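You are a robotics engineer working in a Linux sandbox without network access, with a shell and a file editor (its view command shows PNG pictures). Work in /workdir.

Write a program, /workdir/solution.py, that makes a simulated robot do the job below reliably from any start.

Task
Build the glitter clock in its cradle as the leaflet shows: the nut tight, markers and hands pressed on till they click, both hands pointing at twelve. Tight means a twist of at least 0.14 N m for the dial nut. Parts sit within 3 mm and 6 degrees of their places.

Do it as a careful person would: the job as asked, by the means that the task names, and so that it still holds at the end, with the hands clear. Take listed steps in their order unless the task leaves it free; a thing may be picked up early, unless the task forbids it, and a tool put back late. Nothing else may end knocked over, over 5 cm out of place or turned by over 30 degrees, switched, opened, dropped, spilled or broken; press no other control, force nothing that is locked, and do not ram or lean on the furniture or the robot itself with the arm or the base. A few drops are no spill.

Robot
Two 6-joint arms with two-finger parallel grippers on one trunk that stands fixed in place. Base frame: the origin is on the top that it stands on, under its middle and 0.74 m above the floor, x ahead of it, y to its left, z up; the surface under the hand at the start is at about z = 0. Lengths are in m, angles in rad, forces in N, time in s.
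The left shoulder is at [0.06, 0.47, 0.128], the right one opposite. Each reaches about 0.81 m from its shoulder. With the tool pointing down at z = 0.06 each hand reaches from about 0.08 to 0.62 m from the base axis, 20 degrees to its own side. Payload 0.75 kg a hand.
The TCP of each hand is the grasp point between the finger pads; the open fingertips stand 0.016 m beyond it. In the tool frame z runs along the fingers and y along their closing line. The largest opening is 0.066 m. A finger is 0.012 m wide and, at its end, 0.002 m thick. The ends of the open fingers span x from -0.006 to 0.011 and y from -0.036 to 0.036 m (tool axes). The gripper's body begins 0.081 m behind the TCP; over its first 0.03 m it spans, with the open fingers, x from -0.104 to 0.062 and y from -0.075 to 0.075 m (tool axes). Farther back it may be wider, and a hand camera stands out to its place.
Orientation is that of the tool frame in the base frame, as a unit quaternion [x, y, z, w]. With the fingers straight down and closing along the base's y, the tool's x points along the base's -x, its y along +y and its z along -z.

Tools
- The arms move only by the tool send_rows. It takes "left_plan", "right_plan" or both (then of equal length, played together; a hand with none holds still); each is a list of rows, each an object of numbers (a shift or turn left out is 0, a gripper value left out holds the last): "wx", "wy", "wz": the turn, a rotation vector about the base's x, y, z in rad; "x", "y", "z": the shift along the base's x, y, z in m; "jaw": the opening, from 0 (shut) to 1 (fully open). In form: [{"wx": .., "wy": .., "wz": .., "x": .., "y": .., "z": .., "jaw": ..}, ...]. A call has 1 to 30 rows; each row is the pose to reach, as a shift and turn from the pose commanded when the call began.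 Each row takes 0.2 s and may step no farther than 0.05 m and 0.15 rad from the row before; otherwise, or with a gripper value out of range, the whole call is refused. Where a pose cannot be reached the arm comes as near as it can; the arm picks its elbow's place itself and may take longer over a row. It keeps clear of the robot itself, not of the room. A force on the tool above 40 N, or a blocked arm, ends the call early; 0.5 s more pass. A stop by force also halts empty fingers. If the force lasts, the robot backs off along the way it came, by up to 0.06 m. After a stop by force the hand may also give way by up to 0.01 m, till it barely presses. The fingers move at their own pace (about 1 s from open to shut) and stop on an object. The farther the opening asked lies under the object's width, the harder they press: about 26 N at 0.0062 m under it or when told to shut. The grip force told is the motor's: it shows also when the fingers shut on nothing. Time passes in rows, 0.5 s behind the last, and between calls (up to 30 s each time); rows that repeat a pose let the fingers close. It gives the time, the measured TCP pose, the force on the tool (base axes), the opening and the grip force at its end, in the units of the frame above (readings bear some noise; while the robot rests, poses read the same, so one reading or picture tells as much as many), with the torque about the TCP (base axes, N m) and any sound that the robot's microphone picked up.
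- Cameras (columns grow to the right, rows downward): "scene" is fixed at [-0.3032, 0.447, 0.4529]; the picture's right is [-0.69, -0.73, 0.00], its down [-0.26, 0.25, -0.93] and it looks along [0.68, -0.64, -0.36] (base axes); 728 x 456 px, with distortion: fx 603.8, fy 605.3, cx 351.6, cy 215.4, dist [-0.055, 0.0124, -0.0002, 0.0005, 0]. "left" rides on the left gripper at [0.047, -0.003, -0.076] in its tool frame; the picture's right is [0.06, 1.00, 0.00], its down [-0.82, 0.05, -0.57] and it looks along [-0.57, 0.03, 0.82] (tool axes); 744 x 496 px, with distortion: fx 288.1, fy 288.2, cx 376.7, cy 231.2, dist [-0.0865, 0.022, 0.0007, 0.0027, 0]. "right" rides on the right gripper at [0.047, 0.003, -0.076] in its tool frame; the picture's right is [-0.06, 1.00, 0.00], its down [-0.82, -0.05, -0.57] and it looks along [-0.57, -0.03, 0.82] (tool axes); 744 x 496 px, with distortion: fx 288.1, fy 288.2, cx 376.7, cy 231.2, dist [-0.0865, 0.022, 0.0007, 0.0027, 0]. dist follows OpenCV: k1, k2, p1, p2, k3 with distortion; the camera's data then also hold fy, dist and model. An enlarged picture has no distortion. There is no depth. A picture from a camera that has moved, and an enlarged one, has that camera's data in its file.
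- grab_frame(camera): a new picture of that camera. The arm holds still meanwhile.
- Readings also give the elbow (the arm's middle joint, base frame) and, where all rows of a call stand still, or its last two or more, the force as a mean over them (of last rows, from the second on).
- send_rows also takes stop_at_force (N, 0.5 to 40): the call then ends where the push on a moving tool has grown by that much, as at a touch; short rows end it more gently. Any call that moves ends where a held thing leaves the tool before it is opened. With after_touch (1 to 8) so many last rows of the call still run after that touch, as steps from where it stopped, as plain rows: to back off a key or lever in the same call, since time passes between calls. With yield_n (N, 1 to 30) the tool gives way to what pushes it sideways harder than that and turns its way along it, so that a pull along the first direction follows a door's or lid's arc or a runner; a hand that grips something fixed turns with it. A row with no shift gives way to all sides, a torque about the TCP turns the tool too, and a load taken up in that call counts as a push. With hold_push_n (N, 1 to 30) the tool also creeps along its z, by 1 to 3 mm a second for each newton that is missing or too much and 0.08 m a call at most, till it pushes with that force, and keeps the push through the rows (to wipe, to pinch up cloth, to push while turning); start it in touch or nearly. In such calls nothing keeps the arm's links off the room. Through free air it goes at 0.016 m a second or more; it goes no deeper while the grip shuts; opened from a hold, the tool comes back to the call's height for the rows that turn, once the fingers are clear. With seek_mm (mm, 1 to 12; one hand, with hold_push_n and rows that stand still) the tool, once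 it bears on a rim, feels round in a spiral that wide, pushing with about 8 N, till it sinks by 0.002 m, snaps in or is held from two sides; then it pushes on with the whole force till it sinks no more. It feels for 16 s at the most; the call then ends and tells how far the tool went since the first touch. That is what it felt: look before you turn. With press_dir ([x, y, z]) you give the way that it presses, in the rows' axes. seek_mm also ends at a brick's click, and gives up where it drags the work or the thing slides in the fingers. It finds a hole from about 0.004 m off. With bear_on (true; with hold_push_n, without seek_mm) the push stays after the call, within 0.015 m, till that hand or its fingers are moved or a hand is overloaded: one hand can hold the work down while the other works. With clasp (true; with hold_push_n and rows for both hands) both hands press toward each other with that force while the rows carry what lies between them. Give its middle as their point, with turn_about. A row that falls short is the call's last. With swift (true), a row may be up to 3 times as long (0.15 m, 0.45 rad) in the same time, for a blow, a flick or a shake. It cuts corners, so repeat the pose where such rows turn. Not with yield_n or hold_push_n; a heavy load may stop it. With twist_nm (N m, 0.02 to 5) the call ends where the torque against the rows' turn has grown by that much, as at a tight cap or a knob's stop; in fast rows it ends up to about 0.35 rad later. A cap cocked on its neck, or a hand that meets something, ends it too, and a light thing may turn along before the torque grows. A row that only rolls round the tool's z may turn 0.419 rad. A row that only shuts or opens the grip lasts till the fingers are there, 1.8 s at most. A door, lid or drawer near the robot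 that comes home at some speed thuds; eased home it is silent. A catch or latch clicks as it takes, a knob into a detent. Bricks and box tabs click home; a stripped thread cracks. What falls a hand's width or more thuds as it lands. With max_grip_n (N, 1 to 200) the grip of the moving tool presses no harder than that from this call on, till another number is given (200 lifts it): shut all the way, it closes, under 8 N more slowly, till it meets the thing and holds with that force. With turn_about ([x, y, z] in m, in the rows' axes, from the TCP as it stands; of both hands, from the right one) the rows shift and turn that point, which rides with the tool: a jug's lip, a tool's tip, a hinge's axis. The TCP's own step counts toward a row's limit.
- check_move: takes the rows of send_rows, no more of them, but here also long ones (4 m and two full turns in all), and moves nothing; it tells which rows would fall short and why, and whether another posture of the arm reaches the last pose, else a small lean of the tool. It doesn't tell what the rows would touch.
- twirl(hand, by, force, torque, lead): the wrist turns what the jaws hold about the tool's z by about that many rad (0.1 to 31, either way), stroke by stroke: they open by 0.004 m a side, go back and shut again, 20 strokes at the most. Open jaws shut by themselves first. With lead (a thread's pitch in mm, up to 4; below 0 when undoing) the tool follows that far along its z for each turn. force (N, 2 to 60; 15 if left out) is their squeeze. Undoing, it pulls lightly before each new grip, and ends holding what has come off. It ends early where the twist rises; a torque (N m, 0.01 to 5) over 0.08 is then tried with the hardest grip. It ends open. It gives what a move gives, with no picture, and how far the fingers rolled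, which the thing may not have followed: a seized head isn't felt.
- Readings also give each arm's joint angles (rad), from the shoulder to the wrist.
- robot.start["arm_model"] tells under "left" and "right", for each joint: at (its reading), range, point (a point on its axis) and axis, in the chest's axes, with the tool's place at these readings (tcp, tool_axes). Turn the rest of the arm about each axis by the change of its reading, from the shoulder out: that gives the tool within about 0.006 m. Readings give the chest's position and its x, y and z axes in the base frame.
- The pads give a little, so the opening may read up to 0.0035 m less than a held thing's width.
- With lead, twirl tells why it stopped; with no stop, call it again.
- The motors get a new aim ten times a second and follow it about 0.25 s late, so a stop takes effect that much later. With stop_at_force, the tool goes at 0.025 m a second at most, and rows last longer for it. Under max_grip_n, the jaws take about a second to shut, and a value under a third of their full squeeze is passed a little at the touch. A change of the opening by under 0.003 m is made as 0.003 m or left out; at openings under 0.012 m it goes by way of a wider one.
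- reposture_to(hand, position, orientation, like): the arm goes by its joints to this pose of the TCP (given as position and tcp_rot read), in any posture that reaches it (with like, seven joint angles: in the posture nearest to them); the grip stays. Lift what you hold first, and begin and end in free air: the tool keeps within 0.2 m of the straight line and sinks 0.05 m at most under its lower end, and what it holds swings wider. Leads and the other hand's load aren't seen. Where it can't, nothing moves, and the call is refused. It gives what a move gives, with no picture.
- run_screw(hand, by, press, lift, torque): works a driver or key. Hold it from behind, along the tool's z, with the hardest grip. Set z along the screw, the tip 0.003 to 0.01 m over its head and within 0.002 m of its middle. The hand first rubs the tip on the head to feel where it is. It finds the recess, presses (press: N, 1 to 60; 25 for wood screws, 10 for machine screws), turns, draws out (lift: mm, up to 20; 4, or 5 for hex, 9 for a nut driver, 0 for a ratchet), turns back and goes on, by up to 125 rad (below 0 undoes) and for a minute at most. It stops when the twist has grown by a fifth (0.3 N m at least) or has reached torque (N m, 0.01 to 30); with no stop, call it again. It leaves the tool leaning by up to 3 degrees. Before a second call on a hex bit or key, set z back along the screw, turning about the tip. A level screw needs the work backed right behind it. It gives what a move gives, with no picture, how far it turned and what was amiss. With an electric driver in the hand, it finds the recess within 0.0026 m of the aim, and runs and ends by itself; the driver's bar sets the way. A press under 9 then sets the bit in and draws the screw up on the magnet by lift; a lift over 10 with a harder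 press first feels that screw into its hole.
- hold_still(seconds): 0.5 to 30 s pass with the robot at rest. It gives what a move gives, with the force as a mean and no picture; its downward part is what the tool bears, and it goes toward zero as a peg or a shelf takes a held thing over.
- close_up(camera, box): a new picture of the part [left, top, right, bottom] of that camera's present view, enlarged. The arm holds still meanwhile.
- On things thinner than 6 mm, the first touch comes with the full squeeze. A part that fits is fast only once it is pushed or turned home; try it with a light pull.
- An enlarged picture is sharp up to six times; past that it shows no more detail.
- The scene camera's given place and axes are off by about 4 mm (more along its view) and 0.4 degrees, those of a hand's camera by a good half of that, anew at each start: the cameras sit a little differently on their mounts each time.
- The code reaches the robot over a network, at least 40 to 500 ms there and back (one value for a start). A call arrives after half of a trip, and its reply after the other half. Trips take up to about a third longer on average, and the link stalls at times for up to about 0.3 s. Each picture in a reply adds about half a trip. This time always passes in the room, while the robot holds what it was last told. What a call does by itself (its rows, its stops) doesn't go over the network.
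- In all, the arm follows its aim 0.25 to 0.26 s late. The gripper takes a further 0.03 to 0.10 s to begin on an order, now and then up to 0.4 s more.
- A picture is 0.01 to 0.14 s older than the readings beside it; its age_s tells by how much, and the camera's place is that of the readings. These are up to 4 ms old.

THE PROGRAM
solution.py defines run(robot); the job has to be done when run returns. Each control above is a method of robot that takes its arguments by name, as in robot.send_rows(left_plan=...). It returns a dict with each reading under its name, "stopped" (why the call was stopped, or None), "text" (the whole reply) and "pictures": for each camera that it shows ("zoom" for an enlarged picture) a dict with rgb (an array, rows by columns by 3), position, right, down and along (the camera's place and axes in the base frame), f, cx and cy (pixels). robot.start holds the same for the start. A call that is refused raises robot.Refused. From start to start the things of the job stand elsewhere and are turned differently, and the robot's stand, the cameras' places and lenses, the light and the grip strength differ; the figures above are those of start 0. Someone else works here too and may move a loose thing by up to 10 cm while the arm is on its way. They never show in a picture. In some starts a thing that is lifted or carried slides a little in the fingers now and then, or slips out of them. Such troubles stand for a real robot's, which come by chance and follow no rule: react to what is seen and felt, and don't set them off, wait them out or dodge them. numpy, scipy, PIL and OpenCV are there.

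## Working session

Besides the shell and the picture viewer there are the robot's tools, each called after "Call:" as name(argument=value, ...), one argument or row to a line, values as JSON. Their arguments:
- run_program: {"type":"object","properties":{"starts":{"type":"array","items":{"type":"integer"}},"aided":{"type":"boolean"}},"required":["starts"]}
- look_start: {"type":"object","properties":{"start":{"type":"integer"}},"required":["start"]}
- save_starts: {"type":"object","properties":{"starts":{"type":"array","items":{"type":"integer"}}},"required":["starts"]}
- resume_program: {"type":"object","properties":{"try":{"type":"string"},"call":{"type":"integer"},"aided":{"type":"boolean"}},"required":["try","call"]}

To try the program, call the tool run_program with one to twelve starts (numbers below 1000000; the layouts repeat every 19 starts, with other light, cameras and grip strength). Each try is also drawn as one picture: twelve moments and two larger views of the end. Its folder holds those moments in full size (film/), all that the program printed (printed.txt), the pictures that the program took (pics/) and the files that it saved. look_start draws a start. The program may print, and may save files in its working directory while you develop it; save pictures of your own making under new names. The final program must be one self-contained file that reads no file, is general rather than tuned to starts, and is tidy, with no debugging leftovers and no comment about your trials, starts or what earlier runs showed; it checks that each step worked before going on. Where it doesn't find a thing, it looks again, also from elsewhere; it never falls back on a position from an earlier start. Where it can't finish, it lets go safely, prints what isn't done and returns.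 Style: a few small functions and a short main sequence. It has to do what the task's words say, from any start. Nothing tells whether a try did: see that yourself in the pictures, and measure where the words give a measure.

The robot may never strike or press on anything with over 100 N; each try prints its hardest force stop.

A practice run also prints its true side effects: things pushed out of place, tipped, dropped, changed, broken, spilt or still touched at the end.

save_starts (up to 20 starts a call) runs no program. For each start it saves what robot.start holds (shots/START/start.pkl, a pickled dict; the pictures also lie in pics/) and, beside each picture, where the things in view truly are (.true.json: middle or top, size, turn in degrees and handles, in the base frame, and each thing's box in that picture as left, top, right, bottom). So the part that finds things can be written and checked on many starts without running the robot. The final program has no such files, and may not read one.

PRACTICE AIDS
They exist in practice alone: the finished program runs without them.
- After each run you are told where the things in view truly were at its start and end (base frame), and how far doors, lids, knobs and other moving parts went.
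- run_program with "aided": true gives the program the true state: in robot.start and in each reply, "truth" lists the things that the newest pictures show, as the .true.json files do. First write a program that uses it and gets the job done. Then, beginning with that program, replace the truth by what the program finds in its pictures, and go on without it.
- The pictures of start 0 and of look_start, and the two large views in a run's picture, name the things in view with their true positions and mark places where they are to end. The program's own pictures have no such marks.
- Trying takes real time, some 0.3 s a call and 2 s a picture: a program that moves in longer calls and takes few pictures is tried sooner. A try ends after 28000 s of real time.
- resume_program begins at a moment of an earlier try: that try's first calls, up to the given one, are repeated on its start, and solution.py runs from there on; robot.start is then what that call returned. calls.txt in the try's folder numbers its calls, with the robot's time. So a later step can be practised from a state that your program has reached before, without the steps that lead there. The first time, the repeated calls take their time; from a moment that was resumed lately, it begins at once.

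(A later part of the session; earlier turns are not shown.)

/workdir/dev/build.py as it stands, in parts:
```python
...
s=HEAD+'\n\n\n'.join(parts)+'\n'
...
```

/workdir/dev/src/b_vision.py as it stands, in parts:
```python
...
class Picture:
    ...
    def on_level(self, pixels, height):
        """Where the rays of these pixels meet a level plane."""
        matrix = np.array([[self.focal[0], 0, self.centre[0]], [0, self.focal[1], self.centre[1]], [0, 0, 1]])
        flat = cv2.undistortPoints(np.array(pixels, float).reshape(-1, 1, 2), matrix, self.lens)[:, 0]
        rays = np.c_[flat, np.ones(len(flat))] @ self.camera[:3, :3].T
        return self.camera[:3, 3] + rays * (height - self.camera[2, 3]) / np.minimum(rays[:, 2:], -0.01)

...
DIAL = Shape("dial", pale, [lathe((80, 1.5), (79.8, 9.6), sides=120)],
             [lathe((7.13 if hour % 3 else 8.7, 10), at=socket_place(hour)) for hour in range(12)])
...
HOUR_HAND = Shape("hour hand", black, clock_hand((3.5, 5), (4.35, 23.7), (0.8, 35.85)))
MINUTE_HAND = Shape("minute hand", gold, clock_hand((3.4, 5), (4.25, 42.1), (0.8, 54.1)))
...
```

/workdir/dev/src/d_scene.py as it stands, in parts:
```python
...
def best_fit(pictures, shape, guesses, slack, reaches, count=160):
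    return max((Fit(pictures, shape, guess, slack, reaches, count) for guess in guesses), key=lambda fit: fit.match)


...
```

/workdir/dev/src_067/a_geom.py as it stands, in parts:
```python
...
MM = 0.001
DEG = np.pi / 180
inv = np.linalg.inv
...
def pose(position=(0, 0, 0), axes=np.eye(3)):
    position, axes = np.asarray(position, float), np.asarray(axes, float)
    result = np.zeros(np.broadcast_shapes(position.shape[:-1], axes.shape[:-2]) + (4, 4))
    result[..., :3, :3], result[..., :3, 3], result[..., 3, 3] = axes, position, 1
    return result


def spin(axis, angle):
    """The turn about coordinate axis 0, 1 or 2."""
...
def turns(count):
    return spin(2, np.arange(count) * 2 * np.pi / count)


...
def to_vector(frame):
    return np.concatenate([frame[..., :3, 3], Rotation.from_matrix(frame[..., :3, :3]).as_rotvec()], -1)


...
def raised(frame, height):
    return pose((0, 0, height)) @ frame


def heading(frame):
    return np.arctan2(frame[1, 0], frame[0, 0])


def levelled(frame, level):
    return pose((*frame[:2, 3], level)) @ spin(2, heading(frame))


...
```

```bash
cd /workdir/dev; cat src/g_skills.py
```

```text
from f_parts import *  # DEV


# ---------------------------------------------------------------- taking and putting down

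# How each part is held, in mm: where the fingertips go, its width there, and the opening to come with.
GRIPS = {MOVEMENT: ((0, 0, 10), 56, 66), SHAFT: ((0, 0, 24), 8, 66), DIAL: ((76.15, 0, 5), 8.5, 17.5),
         NUT: ((0, 2.8, 2), 21.8, 33), LARGE: ((0, 0, 7.5), 15.8, 27), SMALL: ((0, 0, 7.5), 12.6, 24),
         **dict.fromkeys(HANDS, ((0, 0, 2), 15.8, 27)), HUB: ((0, 0, 4.8), 15.8, 27)}


def hover(shape):
    """How far over its grip the fingers are well clear of a part."""
    return max(np.vstack(shape.bulk)[:, 2].max() - GRIPS[shape.kind][0][2] * MM, 0.008) + 0.02


def grasps(shape, pitches, handle=None):
    """Tool poses for gripping a part or a handle on it, in the frame of its kind, and what each one costs."""
    handle, pitches = handle or shape.kind, np.array(pitches) * DEG
    if shape in LYING:
        leans, sunk = np.array([-40, -27, -14, 0, 10, 20, 27, 34, 40, 46]) * DEG, turns(2) @ pose((0, 0, -2 * MM))
        by_its_sides = spin(0, -leans)[:, None] @ sunk @ downward(np.pi / 2)
        by_its_ends = spin(1, pitches[::2])[:, None] @ sunk @ downward(0)
        tools = inv(shape.laying) @ pose((0, 0, shape.radius)) @ np.vstack([by_its_sides, by_its_ends])
        costs = np.r_[np.minimum(((leans - 35 * DEG) / (20 * DEG)) ** 2, 3), 7 + pitches[::2] ** 2]
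        return tools.reshape(-1, 4, 4), np.repeat(costs, 2)
    yaws = np.arange(0, 360, 90 if handle is DIAL else 180 if handle is MOVEMENT or shape in TOPPLED and handle in HANDS else 15) * DEG
    yaws = yaws[np.abs(np.sin(yaws)) < 0.6] if handle in HANDS else yaws
    pitched = downward(-np.pi / 2, pitches) @ pose(np.outer(pitches, (-7 * MM, 0, 0)))
    tools = spin(2, yaws)[:, None, None] @ pose(np.array(GRIPS[handle][0]) * MM) @ turns(1 + (handle is DIAL))[:, None] @ pitched
    costs = (pitches / (15 * DEG)) ** 2 + (handle in HANDS) * 120 * np.sin(yaws)[:, None, None] ** 4 + 12 * (handle is HUB)
    if shape in OVERTURNED and handle in HANDS:
        costs = np.minimum(((tools[..., 1, 2] + 0.65) / 0.1) ** 2, 3)
    return inv(shape.laying) @ tools.reshape(-1, 4, 4), np.broadcast_to(costs, tools.shape[:3]).ravel()


Plan = collections.namedtuple("Plan", "cost grasp goal")


def plan(arm, thing, goals, goal_costs=0.0, pitches=(0,), handle=None, base=None):
    """The best grasp of a thing together with the best of its goal poses for that grasp, or None.

    If the goals are on a base, the hand's camera should not face away from that.
    """
    def awkwardness(tools):
        return sum(arm.awkwardness(raised(tools, height), GRIPS[thing.shape.kind][2] * MM, [thing])
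                   for height in (0, 6 * MM, hover(thing.shape)))

    tools, costs = grasps(thing.shape, pitches, handle)
    costs, best = costs + awkwardness(thing.pose @ thing.shape.laying @ tools), Plan(np.inf, None, None)
    for index in costs.argsort()[:14]:
        if costs[index] < best.cost and len(goals):
            totals = costs[index] + goal_costs + awkwardness(goals @ tools[index])
            if base:
                behind = moved(inv(goals @ tools[index]), base.place[None])[:, 0, 0]
                totals += (np.maximum(behind, 0) / 0.04) ** 2 + 0.2 * CHANCE.random(len(goals))
            if totals.min() < best.cost:
                best = Plan(totals.min(), tools[index], goals[totals.argmin()])
    log("  plan", thing.shape.name, arm.side, np.round(best.cost, 1), np.round(costs.min(), 1))  # DEV
    return best if np.isfinite(best.cost) else None


def look_at_load(arm):
    """Measure how the load sits in the fingers: a clock hand may have rolled in them, the movement slid down."""
    load, guesses = arm.load, [arm.load.pose]
    if load.shape in HANDS:
        rolled = load.pose @ spin(2, np.arange(-63, 64, 7) * DEG)
        guesses.extend(rolled[abs((inv(arm.tool) @ rolled)[:, 1, 1]) < 0.55])
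    if load.shape is MOVEMENT:
        guesses.extend(raised(load.pose, height * MM) for height in range(-16, 17, 4))
    picture = arm.picture(load.middle, load.shape.size.max() / 2 + 0.008, of_load=True)
    slack = (3, 1, 3, 6, 6, 6) if load.shape is DIAL else (2, 0.4, 1.2, 1.5, 4, 3)
    fits = [Fit([picture], load.shape, guess, slack, (4, 2.5, 1.5, 1, 0.7), pivot=inv(arm.hold)) for guess in guesses]
    fit = max(fits, key=lambda fit: (fit.support / 30 if load.shape in HANDS else fit.match) + 0.2 * (fit is fits[0]))
    log("   hold", np.round(to_vector(inv(arm.tool) @ fit.pose @ inv(arm.hold)) * 1e3, 1), round(fit.match, 2), round(fit.support), arm.width)  # DEV
    load.pose, arm.hold = fit.pose, inv(arm.tool) @ fit.pose
    return fit


def grab(arm, thing, grasp):
    """Go over a thing, look once more where it is, and grip it."""
    shape = thing.shape
    _, width, opening = GRIPS[SHAFT if shape is MOVEMENT and grasp[2, 3] > shape.height else shape.kind]
    grasp, thing.sure = shape.laying @ grasp, False
    arm.travel(raised(thing.pose @ grasp, hover(shape)), opening * MM)
    picture = arm.picture(thing.middle, shape.size.max() / 2 + 0.012)
    fit = Fit([picture], shape, thing.pose, (3, 3, 0.7, 1, 1, 5), (4, 2.5, 1.5, 1))
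    log("   hover", np.round(difference(fit.pose, thing.pose) * 1e3, 1), round(fit.match, 2))  # DEV
    if fit.match < (0.15 if thing.askew else 0.3):
        raise Trouble(f"the {shape.name} is no longer where it was")
    thing.pose = fit.pose
    tool = thing.pose @ grasp
    for _ in range(4):
        arm.glide(raised(tool, 0.013))
        arm.settle(raised(tool, 0.013), MM)
        arm.glide(tool, step=0.005)
        log("   down", np.round(difference(arm.tool, tool) * 1e3, 1))  # DEV
        if (arm.tool - tool)[2, 3] < 5 * MM:
            arm.settle(tool, 1.4 * MM, 2)
        if norm((arm.tool - tool)[:3, 3]) < 3.8 * MM:
            break
    arm.grip(0)
    log("   gripped", arm.width, np.round(difference(arm.tool, tool) * 1e3, 1))  # DEV
    if abs(arm.width / MM - (HUB.height / MM if shape in EDGEWISE else width)) > 4:
        arm.grip(opening * MM)
        raise Trouble(f"the fingers did not get hold of the {shape.name}")
    centring = pose((0, (inv(grasp) - inv(arm.tool) @ thing.pose)[1, 3], 0))
    arm.hold, arm.held_width = centring @ inv(arm.tool) @ thing.pose @ shape.laying, arm.width
    arm.load, thing.shape, thing.askew = thing, shape.kind, False


def take(arm, thing, grasp):
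    grab(arm, thing, grasp)
    arm.glide(raised(arm.tool, 0.045 if thing.shape is DIAL else 0.03), step=0.006)
    look_at_load(arm)


def let_go(arm):
    thing, arm.load = arm.load, None
    arm.grip(GRIPS[thing.shape][2] * MM)
    arm.glide(raised(arm.tool, hover(thing.shape)), step=0.006)


def carry(arm, goal, height):
    arm.travel(raised(goal, height) @ inv(arm.hold), step=0.025)


def set_down(arm, grasp, goal):
    """Put the load down, with the hand turned as planned even if the load has shifted in it."""
    thing, tool = arm.load, goal @ grasp
    arm.travel(raised(tool, 0.025), step=0.025)
    look_at_load(arm)
    tool[:3, 3] += (goal - tool @ arm.hold)[:3, 3]
    arm.settle(raised(tool, 0.006), 2 * MM, 3)
    if arm.lower(tool) > 7 * MM:
        raise Trouble(f"something is in the way of the {thing.shape.name}")
    let_go(arm)
    middle = thing.middle * (1, 1, 0)
    thing.pose = goal if thing.shape is DIAL else pose(middle) @ spin(2, heading(goal)) @ pose(-thing.shape.middle * (1, 1, 0))


def releases(shape):
    """How to let go of a part gripped in this attitude so that it ends upright: tilts (degrees), height (mm), cost."""
    if shape in OVERTURNED:
        return [(62, 0, 54, 0), (55, 0, 62, 0.5), (68, 0, 45, 1)]
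    if shape in EDGEWISE:
        return [(0, 50, 12, 0), (0, -50, 12, 0)]
    return [(0, 0, 0, 0)] + [(-8, 0, 0, 0.6), (-15, 0, 0, 2.2)] * (shape in LYING)


def free_places(arm, builder, thing, shape):
    """Poses on the bare table, handy for the builder, in which the arm might put a thing down, and their costs."""
    clearance = 0.035 + max(shape.size[:2]) / 2
    spots = GROUND[::4, ::4].reshape(-1, 3)
    spots = spots[(spots[:, 0] > 0.07) & (norm(spots - builder.shoulder, axis=1) < 0.58)]
    spots = spots[arm.scene.gap(spots[:, None] + (0, 0, clearance), [thing]) > clearance - MM / 10]
    reach, own_reach = (norm((spots - each.shoulder)[:, :2], axis=1) for each in (builder, arm))
    upright = pose(spots + (0, 0, 0.01)) @ downward(builder.bearing(spots.T))
    costs = (np.min([builder.awkwardness(upright @ turn, 0.035, [thing]) for turn in turns(4)], 0, initial=np.inf)
             + ((reach - 0.42) / 0.12) ** 2 + 30 * np.maximum(own_reach - 0.55, 0) + 4 * norm(spots - thing.place, axis=1)
             + CHANCE.random(len(spots)))
    best = [index for index in costs.argsort()[:24:2] if np.isfinite(costs[index])]
    about_x, about_y, heights, extra = np.tile(releases(shape.kind if shape in TOPPLED else thing.shape), (18, 1)).T
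    attitudes = turns(18).repeat(len(extra) // 18, 0) @ spin(0, about_x * DEG) @ spin(1, about_y * DEG) @ shape.laying
    points = moved(attitudes, np.vstack(shape.kind.solids))
    attitudes[:, :3, 3] -= np.c_[(points.max(1) + points.min(1))[:, :2] / 2, points[..., 2].min(1) - heights * MM]
    goals, costs = (pose(spots[best])[:, None] @ attitudes).reshape(-1, 4, 4), (costs[best, None] + extra).ravel()
    if shape in TOPPLED and best:
        tools, grasp_costs = grasps(shape, [-40, 0, 40] if shape in OVERTURNED else [0])
        handiest = tools[grasp_costs.argsort()[:2]]
        costs += 6 + np.min([builder.awkwardness(goals @ tool, 0.027, [thing], ample=0.015) for tool in handiest], 0, initial=8)
    return goals, costs


# ---------------------------------------------------------------- joining parts

def sight(arm, base, point, radius):
    """Settle from one picture, past the load, just where a part of the clock is."""
    fit = Fit([arm.picture(point, radius)], base.shape, base.pose, (4, 4, 1, 0.3, 0.3, 3), (6, 2.5, 1), 300)
    log("   sight", np.round(difference(fit.pose, base.pose) * 1e3, 1), round(fit.match, 2), round(fit.support))  # DEV
    if fit.match < 0.1:
        base.sure = False
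        raise Trouble(f"the {base.shape.name} is no longer where it was")
    arm.scene.move(base, fit.pose)


def aim(arm, base, seat, heights):
    """Hold the load right over its seat on the base, by looking at both from ever lower heights."""
    for height in heights:
        arm.settle(raised(base.pose @ seat, height) @ inv(arm.hold), MM, 3)
        look_at_load(arm)
        sight(arm, base, (base.pose @ seat)[:3, 3], 0.1 if base.shape is CRADLE else 0.05)


def tip_in(arm, goal):
    """Put the movement into its pocket corner first, sliding it against the walls as it comes level; tells if it is in."""
    aside, heights, tilts = np.array([(2, 14, 5), (2, 11, 5), (2, 8.5, 5), (2, 6.2, 5), (2, 6.2, 5), (0, 6.2, 5), (-1.5, 6.2, 5),
                                      (-1.5, 5, 4), (-1.7, 3.5, 2.7), (-2, 2, 1.3), (-2, 0.5, 0), (-2, -1, 0)]).T
    tools = goal @ from_vector(np.c_[aside * MM, aside * MM, heights * MM, tilts * DEG, -tilts * DEG, 0 * tilts]) @ inv(arm.hold)
    arm.settle(tools[0])
    arm.feel(tools[1:])
    log("   tipped", np.round(difference(arm.tool @ arm.hold, goal) * 1e3, 1), arm.force)  # DEV
    return (arm.tool @ arm.hold - goal)[2, 3] < 3 * MM


THREAD = 37.5  # How far the nut turns freely before it meets the dial, in rad.


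def twist(arm):
    """The torque with which the wrist turns clockwise, from its reading and from how far it trails its aim."""
    return (arm.reply[arm.side + "_torque"][2] + 11.5 * (arm.aimed - arm.joints)[5] - 0.02) / 2


def best_stroke(arm, dial, opening):
    """The grasp of the nut from which the wrist can turn farthest, and how far that is."""
    tools = turns(72) @ pose((0, TIP[0], FACE + 6 * MM)) @ downward(-np.pi / 2)
    angles = arm.joints_for(dial.pose @ tools)[:, 5]
    clock = [thing for thing in arm.scene.things if thing.fitted]
    free = np.isfinite(arm.awkwardness(dial.pose @ tools, opening, clock, least=0.01)) & (abs(angles) < 2.3)
    spans = [np.min(angles[~free & (angles > angle)], initial=2.3) - angle - 0.1 for angle in angles] * free
    if spans.max() < 0.8:
        raise Trouble("there is no room to turn the nut")
    return tools[spans.argmax()], spans.max()


def wrench(arm):
    """Turn on in small steps till the nut is tight or the fingers slip on it; tells the greatest twist."""
    twists = []
    for _ in range(7):
        arm.roll(0.15, 0.1)
        twists.append(twist(arm))
        log("    twist", round(twist(arm), 2), arm.width)  # DEV
        peak, firm = max(twists), sum(each > 0.17 for each in twists)
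        if peak > 0.25 or firm >= 3 or firm and twists[-1] < peak - 0.06:
            break
    return peak


def tighten(arm, dial, nut):
    """Run the nut down its thread in long strokes and finish with short ones, pushing so that the cradle stays put."""
    opening, snug, peaks = GRIPS[NUT][2] * MM, False, []
    tool, span = best_stroke(arm, dial, opening)
    arm.anchor()
    arm.travel(raised(dial.pose @ tool, 0.03), opening)
    for _ in range(int(THREAD / span) + 15):
        left = 0 if snug else THREAD - nut.turned
        sight(arm, dial, dial.middle, 0.05)
        arm.settle(raised(dial.pose @ tool, -min(nut.turned / 12, 2.5) * MM), MM if left > 0.5 else 0.6 * MM)
        start = arm.joints[5]
        arm.grip(0)
        if abs(arm.width / MM - GRIPS[NUT][1] + 1) > 2.5:
            arm.grip(opening)
            raise Trouble("the nut is not on its thread")
        push = 6 if left > 0.5 else 10
        arm.push(push / 2, push)
        if left > 0.5:
            snug = stopped = arm.roll(min(span, left), 0.15 if left < 10 else 0.38, twist_nm=0.12)
        else:
            stopped, peak = False, wrench(arm)
            snug = peak > 0.14
            peaks += [peak] * int(snug)
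        if not stopped:
            arm.push(-push)
        nut.turned += arm.joints[5] - start
        log("   stroke", round(nut.turned, 1), np.round(peaks, 2).tolist(), np.round((inv(dial.pose) @ arm.tool @ pose(-TIP * (1, 0, 0)))[:3, 3] * 1e3, 1))  # DEV
        arm.grip(opening)
        if stopped:
            arm.anchor()
        arm.roll(start - arm.joints[5])
        if sum(peak > 0.22 for peak in peaks) >= 2 or len(peaks) >= 4:
            break
    arm.glide(raised(arm.tool, 0.03))
    if max(peaks, default=0) < 0.19:
        raise Trouble("the nut does not get tight")


# Heights over the dial's underside, in mm: of the rim that a part has to get past, and of where it comes to rest.
SEATS = {NUT: (29.8, 14.5), LARGE: (10, 5), SMALL: (10, 5), HOUR_HAND: (29.8, 21), MINUTE_HAND: (35.8, 30)}


def insert(arm, dial, seat, tries):
    """Line the load up with its seat, a little aside after failed tries, and lower it.

    Tells how far it has got past the rim; sliding off sideways does not count as that.
    """
    depth = np.subtract(*SEATS[arm.load.shape]) * MM
    arm.glide(raised(dial.pose @ seat, depth + 8 * MM) @ inv(arm.hold), step=0.005)
    aim(arm, dial, seat, [depth + 8 * MM])
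    aside = (tries > 1) * 0.7 * MM * np.array([np.cos(2.4 * tries), np.sin(2.4 * tries), 0])
    tool = pose(aside) @ dial.pose @ seat @ inv(arm.hold)
    arm.settle(raised(tool, depth + 2 * MM), 0.45 * MM, 8)
    arm.lower(raised(tool, max(depth - 8 * MM, 0) if arm.load.shape in HANDS else 0))
    miss = difference(arm.tool, tool)
    return depth - miss[2] - max(norm(miss[:2]) - 1.5 * MM, 0)


def press_from_above(arm, dial, seat, part, force):
    """Press on a part that stands loose in its seat, with the fingertips together or, for a hand, astride the pin."""
    sight(arm, dial, part.middle, 0.05)
    part.pose = dial.pose @ seat
    tool = pose(part.place + (0, 0, part.shape.height), arm.tool[:3, :3])
    arm.glide(raised(tool, 0.012), opening=7 * MM if part.shape in HANDS else 0, rest=8)
    arm.settle(raised(tool, 4 * MM), 0.6 * MM, 6)
    arm.lower(tool)
    arm.press(force)
    arm.glide(raised(tool, 0.02), step=0.005)


def line_up(arm, goal):
    """Turn a clock hand on its pin till it is seen to point at twelve, for it cannot be turned once it has clicked.

    Tells if it may be pressed: it does point there, and no finger bears on its blade.
    """
    for _ in range(3):
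        fit = look_at_load(arm)
        error = heading(inv(goal) @ fit.pose)
        log("   line_up", round(error / DEG, 1), round(arm.hold[1, 1], 2))  # DEV
        if fit.support > 28 and abs(error) < 2 * DEG:
            return abs(arm.hold[1, 1]) < 0.4
        arm.glide(fit.pose @ spin(2, -error) @ inv(arm.hold), step=0.004)
    return False


def grip_afresh(arm, goal, hand):
    """Take a hand that is still loose on its pin anew, as it may swing when it is let go; tells if it points at twelve."""
    for count in range(3):
        picture = arm.picture(hand.middle, hand.shape.radius)
        fit = best_fit([picture], hand.shape, goal @ turns(45), (2, 2, 3, 3, 3, 5), (4, 2, 1))
        log("  loose hand", np.round(difference(fit.pose, goal) * 1e3, 1), round(fit.match, 2))  # DEV
        hand.pose, hand.askew = fit.pose if fit.match > 0.25 else goal, True
        at_twelve = fit.match > 0.25 and abs(heading(inv(goal) @ fit.pose)) < 2.5 * DEG
        move = plan(arm, hand, goal[None])
        if count and at_twelve or not move:
            return at_twelve
        grab(arm, hand, move.grasp)
        if line_up(arm, goal):
            arm.press(30)
        let_go(arm)
        if arm.snapped:
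            return True
    return False


def release(arm, dial, seat):
    """Let go of a part in its seat, and press on it from above unless it has clicked; failing that, it is loose."""
    part = arm.load
    let_go(arm)
    for force in (29, 34, 38):
        lined_up = arm.snapped or part.shape not in HANDS or grip_afresh(arm, dial.pose @ seat, part)
        part.pose, part.sure, part.askew = dial.pose @ seat, True, True
        if lined_up and not arm.snapped:
            press_from_above(arm, dial, seat, part, force)
    if not arm.snapped:
        raise Trouble(f"the {part.shape.name} has not clicked")
    part.fitted, part.askew = True, False


def click_in(arm, dial, seat):
    """Press the load into its seat on the dial till it clicks, and let it go."""
    shape, depth, arm.snapped = arm.load.shape, np.subtract(*SEATS[arm.load.shape]) * MM, False
    carry(arm, dial.pose @ seat, depth + 25 * MM)
    aim(arm, dial, seat, [depth + 20 * MM])
    for tries in range(10):
        depth = insert(arm, dial, seat, tries)
        if (depth > 0.7 * MM or tries) and (shape not in HANDS or line_up(arm, dial.pose @ seat)):
            arm.press(min(27 + 2 * tries, 33))
        log("   pressed", tries, round(depth * 1e3, 1), arm.snapped)  # DEV
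        if arm.snapped or depth > (1.6 + (shape in HANDS) - 0.1 * tries) * MM:
            return release(arm, dial, seat)
    raise Trouble(f"the {shape.name} does not go in")
```

```bash
cd /workdir/dev; cat src/h_job.py
```

```text
from g_skills import *  # DEV


# ---------------------------------------------------------------- fetching parts with both arms

PITCHES = range(-50, 51, 10)


def work_with(arm):
    """Get the other arm out of the way; the helping arm is calibrated on the tray when it is first needed."""
    park(arm.partner)
    if not arm.calibrated:
        arm.errors, tray = 0 * arm.errors, copy.copy(arm.scene.the(TRAY))
        look_round(arm)
        calibrate(arm, tray)
        offset = (arm.scene.the(TRAY).place - tray.place)[:2]
        log("  offset", offset * 1e3)  # DEV
        arm.errors[:2] += offset * (norm(offset) < 0.05)


def best_move(arm, builder, thing):
    """The best plan for putting a part where the builder can take it well; if need be, it stays on its side."""
    plans, kind = [], thing.shape.kind
    for shape in [kind] + [thing.shape] * (thing.shape in TOPPLED):
        goals, costs = free_places(arm, builder, thing, shape)
        for handle in [SHAFT] if kind is MOVEMENT else [None] + [HUB] * (shape in HANDS + OVERTURNED and shape is thing.shape):
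            plans.append(plan(arm, thing, goals, costs + 3 * (arm is not builder), PITCHES, handle))
    return min(filter(None, plans), key=lambda move: move.cost, default=None)


def bring_nearer(builder, thing):
    """Move a part with the arm that can do so more easily."""
    arm, move, other = builder, best_move(builder, builder, thing), best_move(builder.partner, builder, thing)
    if other and not (move and move.cost < other.cost):
        arm = builder.partner
        work_with(arm)
        (measure if thing.shape in BIG else examine)(arm, thing)
        move, thing.sure = thing.sure and thing.shape.kind in GRIPS and best_move(arm, builder, thing), False
    if move:
        take(arm, thing, move.grasp)
        return set_down(arm, move.grasp, move.goal)
    thing.setbacks, thing.sure = thing.setbacks + 1, False
    if thing.setbacks > 2:
        raise Trouble(f"the {thing.shape.name} cannot be gripped")


def fetch(arm, kind, base, seats):
    """Take a part of this kind in a grasp that suits one of its seats on the base; tells which."""
    for _ in range(8):
        work_with(arm)
        thing = locate(arm, kind) if kind in BIG else find(arm, kind) or comb(arm, kind)
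        if thing is None:
            raise Trouble(f"no {kind.name} is to be seen")
        ready = thing.shape not in TOPPLED and (kind is DIAL or not thing.askew)
        move = ready and plan(arm, thing, base.pose @ seats, 0, (-10, 0, 10), base=base)
        if move:
            take(arm, thing, move.grasp)
            return inv(base.pose) @ move.goal
        bring_nearer(arm, thing)
    raise Trouble(f"the {kind.name} cannot be brought within reach")


# ---------------------------------------------------------------- the steps of the leaflet

POCKET_FLOOR, DIAL_SEAT = 29.3 * MM, 12.7 * MM


def survey(arm):
    """Find the things on the table, and calibrate the arm on the dial."""
    def discover(shape, level):
        fit = spot_best(scene, pictures, shape, level)
        if fit is None:
            raise Trouble(f"the {shape.name} is not to be seen")
        log("  discovered", shape.name, to_vector(fit.pose) * 1e3, round(fit.match, 2))  # DEV
        scene.things.append(Thing(shape, levelled(fit.pose, level)))
        return scene.things[-1]

    scene, arm.errors, arm.calibrated, DIAL.pattern = arm.scene, 0 * arm.errors, False, None
    scene.things.clear()
    park(arm.partner)
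    pictures = look_round(arm)
    dial = discover(DIAL, STAND.height)
    scene.chart(pictures, dial)
    learn_dial(arm, dial, calibrate(arm, dial))
    pictures = [arm.develop(picture.data) for picture in pictures]
    scene.chart(pictures, dial)
    for shape in (CRADLE, MOVEMENT, TRAY):
        discover(shape, 0)
    for picture in pictures:
        notice(scene, picture)


def inspect(arm, thing):
    """The pose that a part which was just put down truly has."""
    pictures = []
    for yaw in CHANCE.uniform(-10, 10) + np.array([-55, 55]):
        look_at(arm, thing.middle, thing.shape.radius + 0.12, yaw * DEG, 30)
        pictures.append(arm.picture(thing.middle + (0, 0, thing.shape.height), thing.shape.radius + 0.01))
    guesses = thing.pose @ turns(45 if thing.shape in HANDS else 1)
    fit = best_fit(pictures, thing.shape, guesses, (3, 3, 3, 5, 5, 5), (6, 4, 2, 1, 0.5))
    log("  inspected", thing.shape.name, np.round(difference(fit.pose, thing.pose) * 1e3, 1), round(fit.match, 2))  # DEV
    thing.pose, thing.sure = fit.pose, fit.match > 0.25
    return fit.pose


def is_at(thing, frame, shift, turn):
    miss = difference(thing.pose, frame)
    log("  is_at", thing.shape.name, np.round(miss * 1e3, 1))  # DEV
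    return thing.sure and norm(miss[:2]) < shift and abs(miss[2]) < 2.5 * MM and norm(miss[3:]) < turn


def fit_movement(arm):
    cradle, movement = locate(arm, CRADLE), arm.scene.the(MOVEMENT)
    seat = fetch(arm, MOVEMENT, cradle, pose([(0, 0, POCKET_FLOOR)]))
    carry(arm, cradle.pose @ seat, 0.04)
    for _ in range(3):
        aim(arm, cradle, seat, (0.03, 0.012))
        if tip_in(arm, cradle.pose @ seat):
            break
    let_go(arm)
    inspect(arm, movement)
    if not is_at(movement, cradle.pose @ seat, 8 * MM, 4 * DEG):
        movement.pose, movement.sure, movement.askew = levelled(movement.pose, 0), False, True
        raise Trouble("the movement does not lie in its pocket")
    cradle.pose, movement.pose = levelled(movement.pose, 0), levelled(movement.pose, POCKET_FLOOR)
    cradle.fitted = movement.fitted = True


def glimpse(arm, movement):
    """Hold the dial beside the movement, to see past it where that is."""
    aside = pose(-1.45 * inv(arm.hold)[:3, 3] * (1, 1, 0))
    tools = raised(movement.pose, DIAL_SEAT + 0.05) @ turns(12) @ aside @ inv(arm.hold)
    costs = arm.awkwardness(tools, arm.width) + wrapped(np.arange(12) * np.pi / 6) ** 2
    if np.isfinite(costs.min()):
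        arm.travel(tools[costs.argmin()], step=0.025)
        look_at_load(arm)
        sight(arm, movement, movement.middle, 0.05)


def fit_dial(arm):
    scene = arm.scene
    movement, dial = scene.the(MOVEMENT), locate(arm, DIAL)
    if not movement.sure:
        scene.the(CRADLE).sure = False
        movement.sure = locate(arm, CRADLE).sure
    if dial.place[2] > 0.03 and not dial.askew:
        scene.stand.pose = levelled(dial.pose, 0)
    seat = fetch(arm, DIAL, movement, pose([(0, 0, DIAL_SEAT)]))
    glimpse(arm, movement)
    goal = movement.pose @ seat
    carry(arm, goal, 0.05)
    for _ in range(3):
        for height in (0.04, 0.033, 0.025):
            look_at_load(arm)
            arm.settle(raised(goal, height) @ inv(arm.hold), 0.6 * MM, 6)
        if arm.lower(goal @ inv(arm.hold)) < 4 * MM:
            break
    let_go(arm)
    inspect(arm, dial)
    if not is_at(dial, goal, 4 * MM, 4 * DEG):
        dial.sure, dial.askew = False, True
        raise Trouble("the dial does not lie on the movement")
    dial.pose, dial.fitted = levelled(dial.pose, POCKET_FLOOR + DIAL_SEAT), True
    for thing in (movement, scene.the(CRADLE)):
        thing.pose[:2, 3] = dial.place[:2]


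def start_nut(arm):
    dial, (rim, rest) = locate(arm, DIAL), SEATS[NUT]
    seat = fetch(arm, NUT, dial, pose((0, 0, rest * MM)) @ turns(24))
    nut = arm.load
    carry(arm, dial.pose @ seat, (rim - rest + 25) * MM)
    aim(arm, dial, seat, [(rim - rest + 20) * MM])
    if not any(insert(arm, dial, seat, tries) > (rim - rest - 3) * MM for tries in range(6)):
        raise Trouble("the nut does not go down the shaft")
    let_go(arm)
    nut.pose, nut.fitted = raised(dial.pose, FACE), True


def tighten_nut(arm):
    tighten(arm, locate(arm, DIAL), arm.scene.built_in(NUT))


def fit_marker(arm, hour):
    dial, kind = locate(arm, DIAL), SMALL if hour % 3 else LARGE
    click_in(arm, dial, fetch(arm, kind, dial, pose(MM * np.r_[socket_place(hour), SEATS[kind][1]]) @ turns(24)))


def fit_hand(arm, kind):
    dial, seat = locate(arm, DIAL), pose((0, 0, SEATS[kind][1] * MM))
    if not arm.scene.built_in(kind):
        click_in(arm, dial, fetch(arm, kind, dial, seat[None]))
    hand = arm.scene.built_in(kind)
    error = heading(inv(dial.pose @ seat) @ inspect(arm, hand))
    log("  pointing", round(error / DEG, 1))  # DEV
    hand.pose = dial.pose @ seat @ spin(2, error * hand.sure)
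    if not hand.sure or abs(error) > 6 * DEG:
        print(f"Not done: the {kind.name} has clicked, but is not seen to point at twelve")


STEPS = [("finding the parts", survey), ("the movement", fit_movement), ("the dial", fit_dial),
         ("putting on the nut", start_nut), ("tightening the nut", tighten_nut),
         *[(f"the marker at {hour}", fit_marker, hour) for hour in (12, 3, 6, 9, 1, 2, 4, 5, 7, 8, 10, 11)],
         ("the hour hand", fit_hand, HOUR_HAND), ("the minute hand", fit_hand, MINUTE_HAND)]


# ---------------------------------------------------------------- the main sequence

def lift(arm):
    if arm.tool[2, 3] < 0.12:
        lifted = pose(np.outer((0.04, 0.03, 0.02, 0.01, 0), (0, 0, 1))) @ arm.tool
        arm.glide(lifted[arm.gap(arm.joints_for(lifted), arm.width).argmax()], step=0.006)


def put_aside(arm, builder):
    """Put the load on a free place in whatever attitude its grasp allows; the dial goes back on its stand."""
    thing = arm.load
    look_at_load(arm)
    places = [free_places(arm, builder, thing, shape) for shape in (thing.shape, *TOPPLED) if shape.kind is thing.shape]
    goals, costs = map(np.concatenate, zip(*places))
    if thing.shape is DIAL:
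        goals, costs = raised(arm.scene.stand.pose, STAND.height) @ turns(12), 0
    costs = costs + sum(arm.awkwardness(raised(goals, height) @ inv(arm.hold), GRIPS[thing.shape][2] * MM)
                        for height in (3 * MM, 0.025))
    if not np.isfinite(costs).any():
        raise Trouble(f"there is no place to put the {thing.shape.name} down")
    set_down(arm, inv(arm.hold), goals[costs.argmin()])


def recover(builder, thorough):
    """Lift the hands, look at the table afresh, and put down what is held; the dial is not carried about for that."""
    lift(builder)
    lift(builder.partner)
    if builder.scene.the(TRAY) is None:
        return
    builder.scene.the(DIAL).sure = False
    arm = builder.partner if builder.partner.load else builder
    work_with(arm)
    if arm.load and arm.load.shape is DIAL and not thorough:
        put_aside(arm, builder)
    search(arm)
    if arm.load:
        put_aside(arm, builder)
    elif thorough:
        work_with(builder.partner)
        search(builder.partner)
    work_with(builder)


def withdraw(builder):
    for arm in (builder.partner, builder):
        if arm.load:
            lift(arm)
            put_aside(arm, builder)
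        park(arm)


def attempt(builder, name, step, *details):
    """Carry out a step, starting it afresh after trouble; tells whether it is done."""
    for count in range(9):
        try:
            if count:
                recover(builder, count % 3 == 2)
            log("STEP", name, count, "t", builder.robot.t, "call", builder.robot.n)  # DEV
            step(builder, *details)
            return True
        except (Trouble, ValueError, cv2.error, builder.robot.Refused) as trouble:
            print(f"Trouble with {name}: {trouble}")
            isinstance(trouble, Trouble) or log(__import__("traceback").format_exc())  # DEV
            log("TROUBLE", name, trouble)  # DEV
    return False


def run(robot):
    scene = Scene()
    builder, helper = Arm(robot, "right", scene), Arm(robot, "left", scene)
    builder.partner, helper.partner = helper, builder
    for index, step in enumerate(STEPS):
        if not attempt(builder, *step):
            print("Not done:", ", ".join(name for name, *_ in STEPS[index:]))
            break
    attempt(builder, "clearing the hands", withdraw)
```

```bash
cd /workdir/dev; cat > ends.py <<'EOF'
import sys,glob,os,cv2,numpy as np
ims=[]
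for d in sorted(glob.glob(f'/workdir/runs/{sys.argv[1]}_*'),key=lambda s:int(s.split('start')[1])):
    z=sorted(glob.glob(d+'/pics/*_zoom.png'),key=lambda f:int(os.path.basename(f).split('_')[0]))
    im=cv2.imread(z[-1]); im=cv2.resize(im,(420,350)); cv2.putText(im,d.split('start')[1],(5,25),0,.9,(0,255,0),2); ims.append(im)
while len(ims)%4: ims.append(0*ims[0])
cv2.imwrite('/tmp/m1.png',np.vstack([np.hstack(ims[i:i+4]) for i in range(0,len(ims),4)]))
EOF
python3 ends.py 071
```

```text
(no output)
```

View /tmp/m1.png

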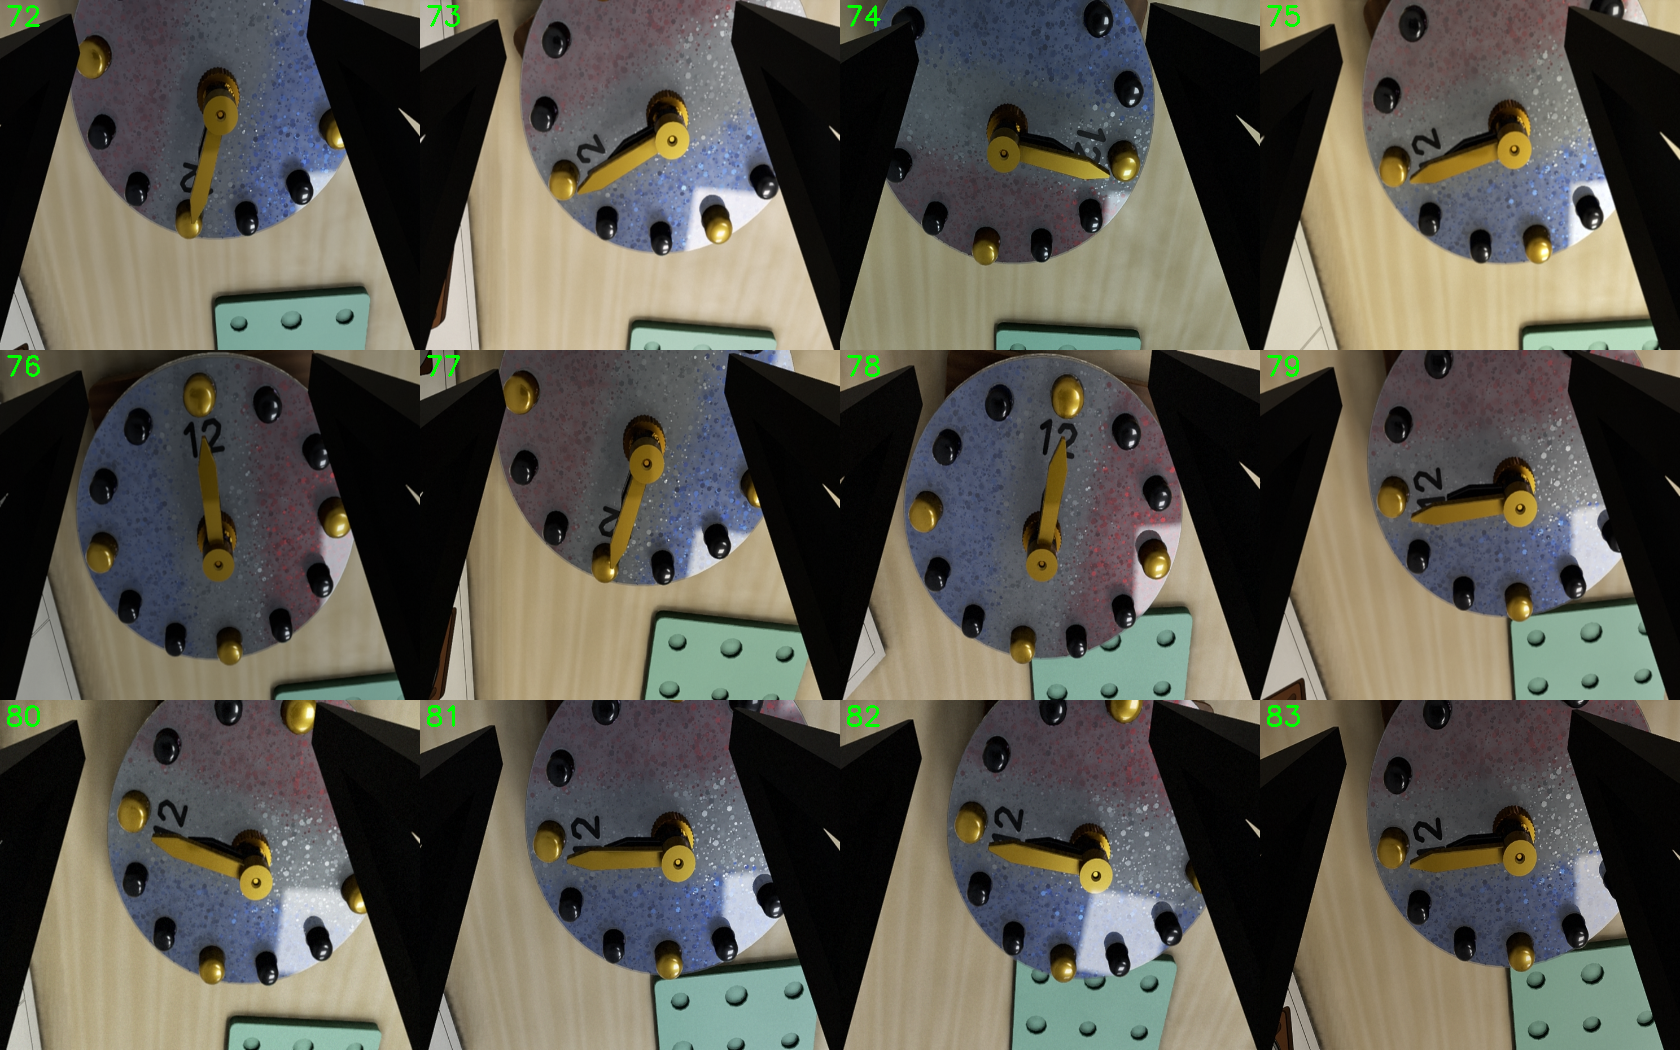

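```bash
cd /workdir/runs/071_start77; head -5 calls.txt | cut -c1-250; grep -n -i "stop" calls.txt | cut -c1-260 | head -20; cat /workdir/dev/o.py
```

```text
1 4.5 s send_rows
2 8.2 s send_rows
3 8.4 s grab_frame
4 10.7 s send_rows
5 10.9 s grab_frame
"""offline: pictures of a run"""
import sys; sys.path.insert(0,'/workdir/dev')
from h import *
import json,importlib,cv2
builtins.log=print
_top=sorted(f for f in os.listdir('/workdir/dev/src') if f.endswith('.py'))[-1][:-3]
globals().update({k:v for k,v in vars(importlib.import_module(_top)).items() if not k.startswith('__')})
class Run:
    def __init__(s,name):
        s.dir=sorted(glob.glob(f'/workdir/runs/{name}*'))[0]; s.meta={}; f=open(s.dir+'/meta.pkl','rb')
        while True:
            try: m=pickle.load(f); s.meta[m['k']]=m
            except EOFError: break
        s.files=[(p[:-5]+'.png',json.load(open(p))) for p in sorted(glob.glob(s.dir+'/pics/*.json')) if '.true' not in p]
        for m in s.meta.values():
            if m['pattern'] is not None: DIAL.pattern=m['pattern']
    def file(s,k):
        m=s.meta[k]; c=[f for f,j in s.files if abs(j['f']-m['data']['f'])<.06 and np.abs(np.subtract(j['position'],m['data']['position'])).max()<1e-4 and abs(j['cx']-m['data']['cx'])<.06]
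        n=sum(1 for i in s.meta if i<k and s.meta[i]['data']['f']==m['data']['f'] and s.meta[i]['data']['cx']==m['data']['cx'] and np.abs(np.subtract(s.meta[i]['data']['position'],m['data']['position'])).max()<1e-4)
        return c[min(n,len(c)-1)]
    def arm(s,k):
        m=s.meta[k]; a=Arm.__new__(Arm); a.side=m['side']; a.shoulder=np.array([.06,.47 if a.side=='left' else -.47,.128]); a.errors,a.tint,a.mount,a.width=m['errors'],m['tint'],m['mount'],m['opening']; a.scene=Scene(); a.load=a.hold=None
        a.joints=solve_joints(camera_pose(m['data'])@inv(a.mount),a.shoulder); return a
    def pic(s,k,cal=None):
        m=s.meta[k]; a=s.arm(cal or k); p=a.develop({**m['data'],'rgb':cv2.imread(s.file(k))[:,:,::-1],'opening':m['opening']}); p.tool=a.true_tool(p.joints); p.truth=m['truth']; p.things=m['things']; return p
def show(p,size=None,gain=170):
    im=np.clip(p.data['rgb']*(gain/p.white[1]),0,255).astype(np.uint8)[:,:,::-1].copy()
    return im if size is None else cv2.resize(im,size,interpolation=cv2.INTER_AREA)
def dots(im,p,pts,col=(0,255,0),r=20):
    for a in p.project(np.reshape(pts,(-1,3))): cv2.circle(im,tuple(int(v) for v in np.clip(a,-1e4,1e4)*16),r,col,-1,cv2.LINE_AA,4)
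    return im
def draw(p,shape,T,reach=1,count=120,size=None,im=None):
    im=show(p) if im is None else im
    pts,n,mk=contour(p,shape,T,count); uv=p.project(moved(T,pts)); sh,cl,shown=find_edges(p,shape.material,uv,n,mk,reach*MM*p.pixels_per_metre(T[:3,3]))
    for a,b,c,d in zip(uv,n,sh,cl):
        cv2.circle(im,tuple(int(v) for v in a*16),24,(0,255,0) if d>.3 else (0,0,255),-1,cv2.LINE_AA,4)
        if d>.3: cv2.line(im,tuple(int(v) for v in a*16),tuple(int(v) for v in (a+b*c)*16),(255,255,0),1,cv2.LINE_AA,4)
    return im if size is None else cv2.resize(im,size,interpolation=cv2.INTER_AREA)
def mont(ims,cols,size=None,name='/tmp/m1.png'):
    if size: ims=[cv2.resize(i,size,interpolation=cv2.INTER_AREA) for i in ims]
    ims=list(ims)+[ims[0]*0]*(-len(ims)%cols); cv2.imwrite(name,np.vstack([np.hstack(ims[i:i+cols]) for i in range(0,len(ims),cols)]))
if __name__=='__main__':
    r=Run(sys.argv[1]); cols=int(sys.argv[2]); w=int(sys.argv[3]); ims=[]
    for k in map(int,sys.argv[4:]):
        im=show(r.pic(k)); sc=min(w/im.shape[1],w*.75/im.shape[0]); im=cv2.resize(im,None,fx=sc,fy=sc,interpolation=cv2.INTER_AREA); c=np.zeros((int(w*.75)+1,w+1,3),np.uint8); c[:im.shape[0],:im.shape[1]]=im; cv2.putText(c,str(k),(4,18),0,.6,(0,0,255),2); ims.append(c)
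    mont(ims,cols)
def load(name):
    n,c,start,DIAL.pattern,st=pickle.load(open(f'/workdir/dev/cp/{name}.pkl','rb')); return st
```

View /workdir/runs/071_start77/film.png

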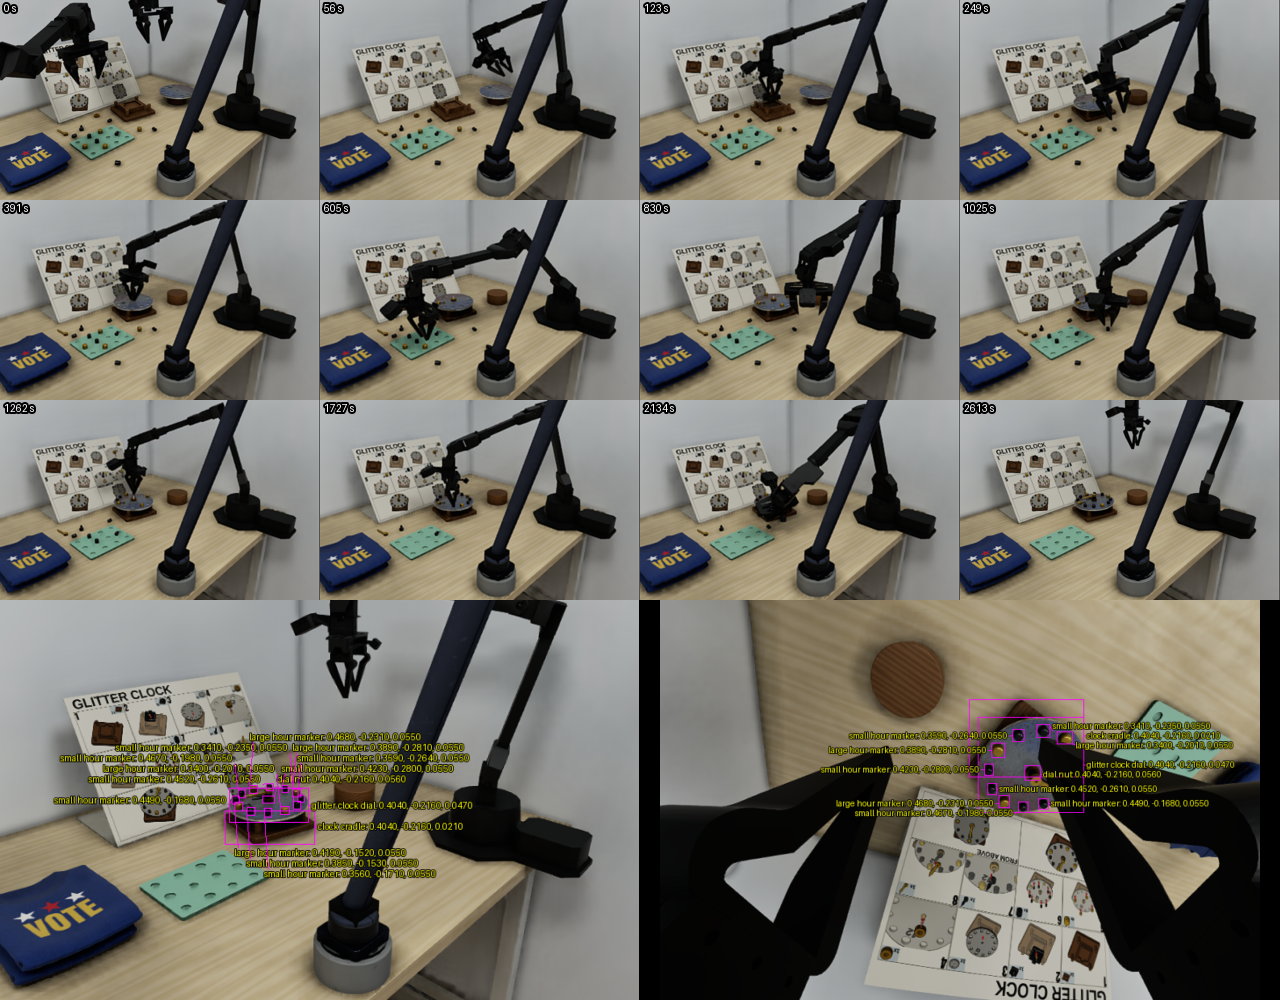

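```bash
cd /workdir/dev; cat > meas.py <<'EOF'
import sys; from u import *
from multiprocessing import Pool
def one(name):
    cv2.setNumThreads(1); builtins.log=lambda *x:None
    try:
        u=U(name); builtins.log=lambda *x:None
        Z=[k for k in sorted(u.F) if 'zoom' in u.F[k]]; P=[u.pic(k) for k in Z[-2:]]
        # the dial, from the middle of the close-ups
        c=np.mean([p.on_level([p.size/2],0.082)[0] for p in P],0); best=None
        G=[pose((c[0]+dx,c[1]+dy,.042))@t for t in turns(60) for dx,dy in [(0,0)]]
        f=best_fit(P,MINUTE_HAND,[raised(g,.030) for g in G],(15,15,2,1,1,6),(12,8,4,2,1),100)
        g=levelled(f.pose,.042)
        d=best_fit(P,DIAL,[g@spin(2,a*DEG) for a in (-6,-3,0,3,6)],(4,4,2,1,1,5),(4,2,1))
        out=f'{name} dial {d.match:.2f} yaw {heading(d.pose)/DEG:.1f}'
        for s,h in ((HOUR_HAND,21),(MINUTE_HAND,30)):
            seat=d.pose@pose((0,0,h*MM)); Q=[copy.copy(p) for p in P]
            f=best_fit(Q,s,seat@turns(45),(2,2,3,2,2,5),(4,2,1,.5)); e=to_vector(inv(seat)@f.pose)
            out+=f' | {s.name}: {e[5]/DEG:+.1f} deg, xyz {np.round(e[:3]*1e3,1)} m {f.match:.2f}'
        return out
    except Exception as e: return f'{name} {e!r}'
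if __name__=='__main__':
    N=[os.path.basename(d) for d in sorted(glob.glob(f'/workdir/runs/{sys.argv[1]}_*'))]
    with Pool(4,maxtasksperchild=1) as p:
        for o in p.imap(one,N): print(o)
EOF
time python3 meas.py 071
```

```text
071_start72 dial 0.01 yaw -14.4 | hour hand: -15.4 deg, xyz [-0.5  0.1 -0.7] m 0.06 | minute hand: -0.1 deg, xyz [-0.3  0.2 -0.2] m 0.09
071_start73 dial 0.01 yaw -50.5 | hour hand: -6.7 deg, xyz [-0.1  0.1  0.8] m 0.06 | minute hand: +7.4 deg, xyz [ 0.  -0.   0.7] m 0.09
071_start74 dial 0.01 yaw 75.4 | hour hand: -15.4 deg, xyz [0.6 0.1 0.4] m 0.08 | minute hand: -7.7 deg, xyz [-1.   0.2 -0.7] m 0.11
071_start75 dial 0.01 yaw -69.2 | hour hand: +8.7 deg, xyz [-0.2 -0.1  0.2] m 0.06 | minute hand: -7.1 deg, xyz [-0.1 -0.3 -1.6] m 0.11
071_start76 dial 0.01 yaw 177.6 | hour hand: -39.3 deg, xyz [-0.2  0.4  1.5] m 0.08 | minute hand: -6.9 deg, xyz [-0.2  0.1  0.2] m 0.11
071_start77 dial 0.01 yaw -18.9 | hour hand: +8.9 deg, xyz [-0.2  0.1 -0.8] m 0.09 | minute hand: -7.6 deg, xyz [-0.2  0.   0.4] m 0.09
071_start78 dial 0.01 yaw 162.2 | hour hand: -38.6 deg, xyz [0.  0.5 1.7] m 0.06 | minute hand: -7.3 deg, xyz [-0.3 -0.2 -0.9] m 0.09
071_start79 dial 0.01 yaw -85.9 | hour hand: +15.1 deg, xyz [ 0.6  0.2 -1.4] m 0.08 | minute hand: -0.1 deg, xyz [ 0.1 -0.5  1.5] m 0.09
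071_start80 dial 0.01 yaw 77.5 | hour hand: +160.5 deg, xyz [-0.5 -0.  -0.4] m 0.07 | minute hand: -1.0 deg, xyz [ 0.8 -0.1  0.3] m 0.10
071_start81 dial 0.01 yaw -97.8 | hour hand: +24.9 deg, xyz [ 0.1 -0.1 -0.7] m 0.07 | minute hand: +6.8 deg, xyz [ 0.1 -0.3  0.2] m 0.08
071_start82 dial 0.01 yaw -96.6 | hour hand: +4.9 deg, xyz [0.5 0.4 0.2] m 0.11 | minute hand: -7.3 deg, xyz [-0.1 -0.1 -0.4] m 0.08
071_start83 dial 0.01 yaw -100.9 | hour hand: +30.4 deg, xyz [-0.   0.3  0.7] m 0.06 | minute hand: +9.4 deg, xyz [-0.2 -0.2  0.6] m 0.11
real	1m35.302s
user	3m3.420s
sys	0m1.553s
```

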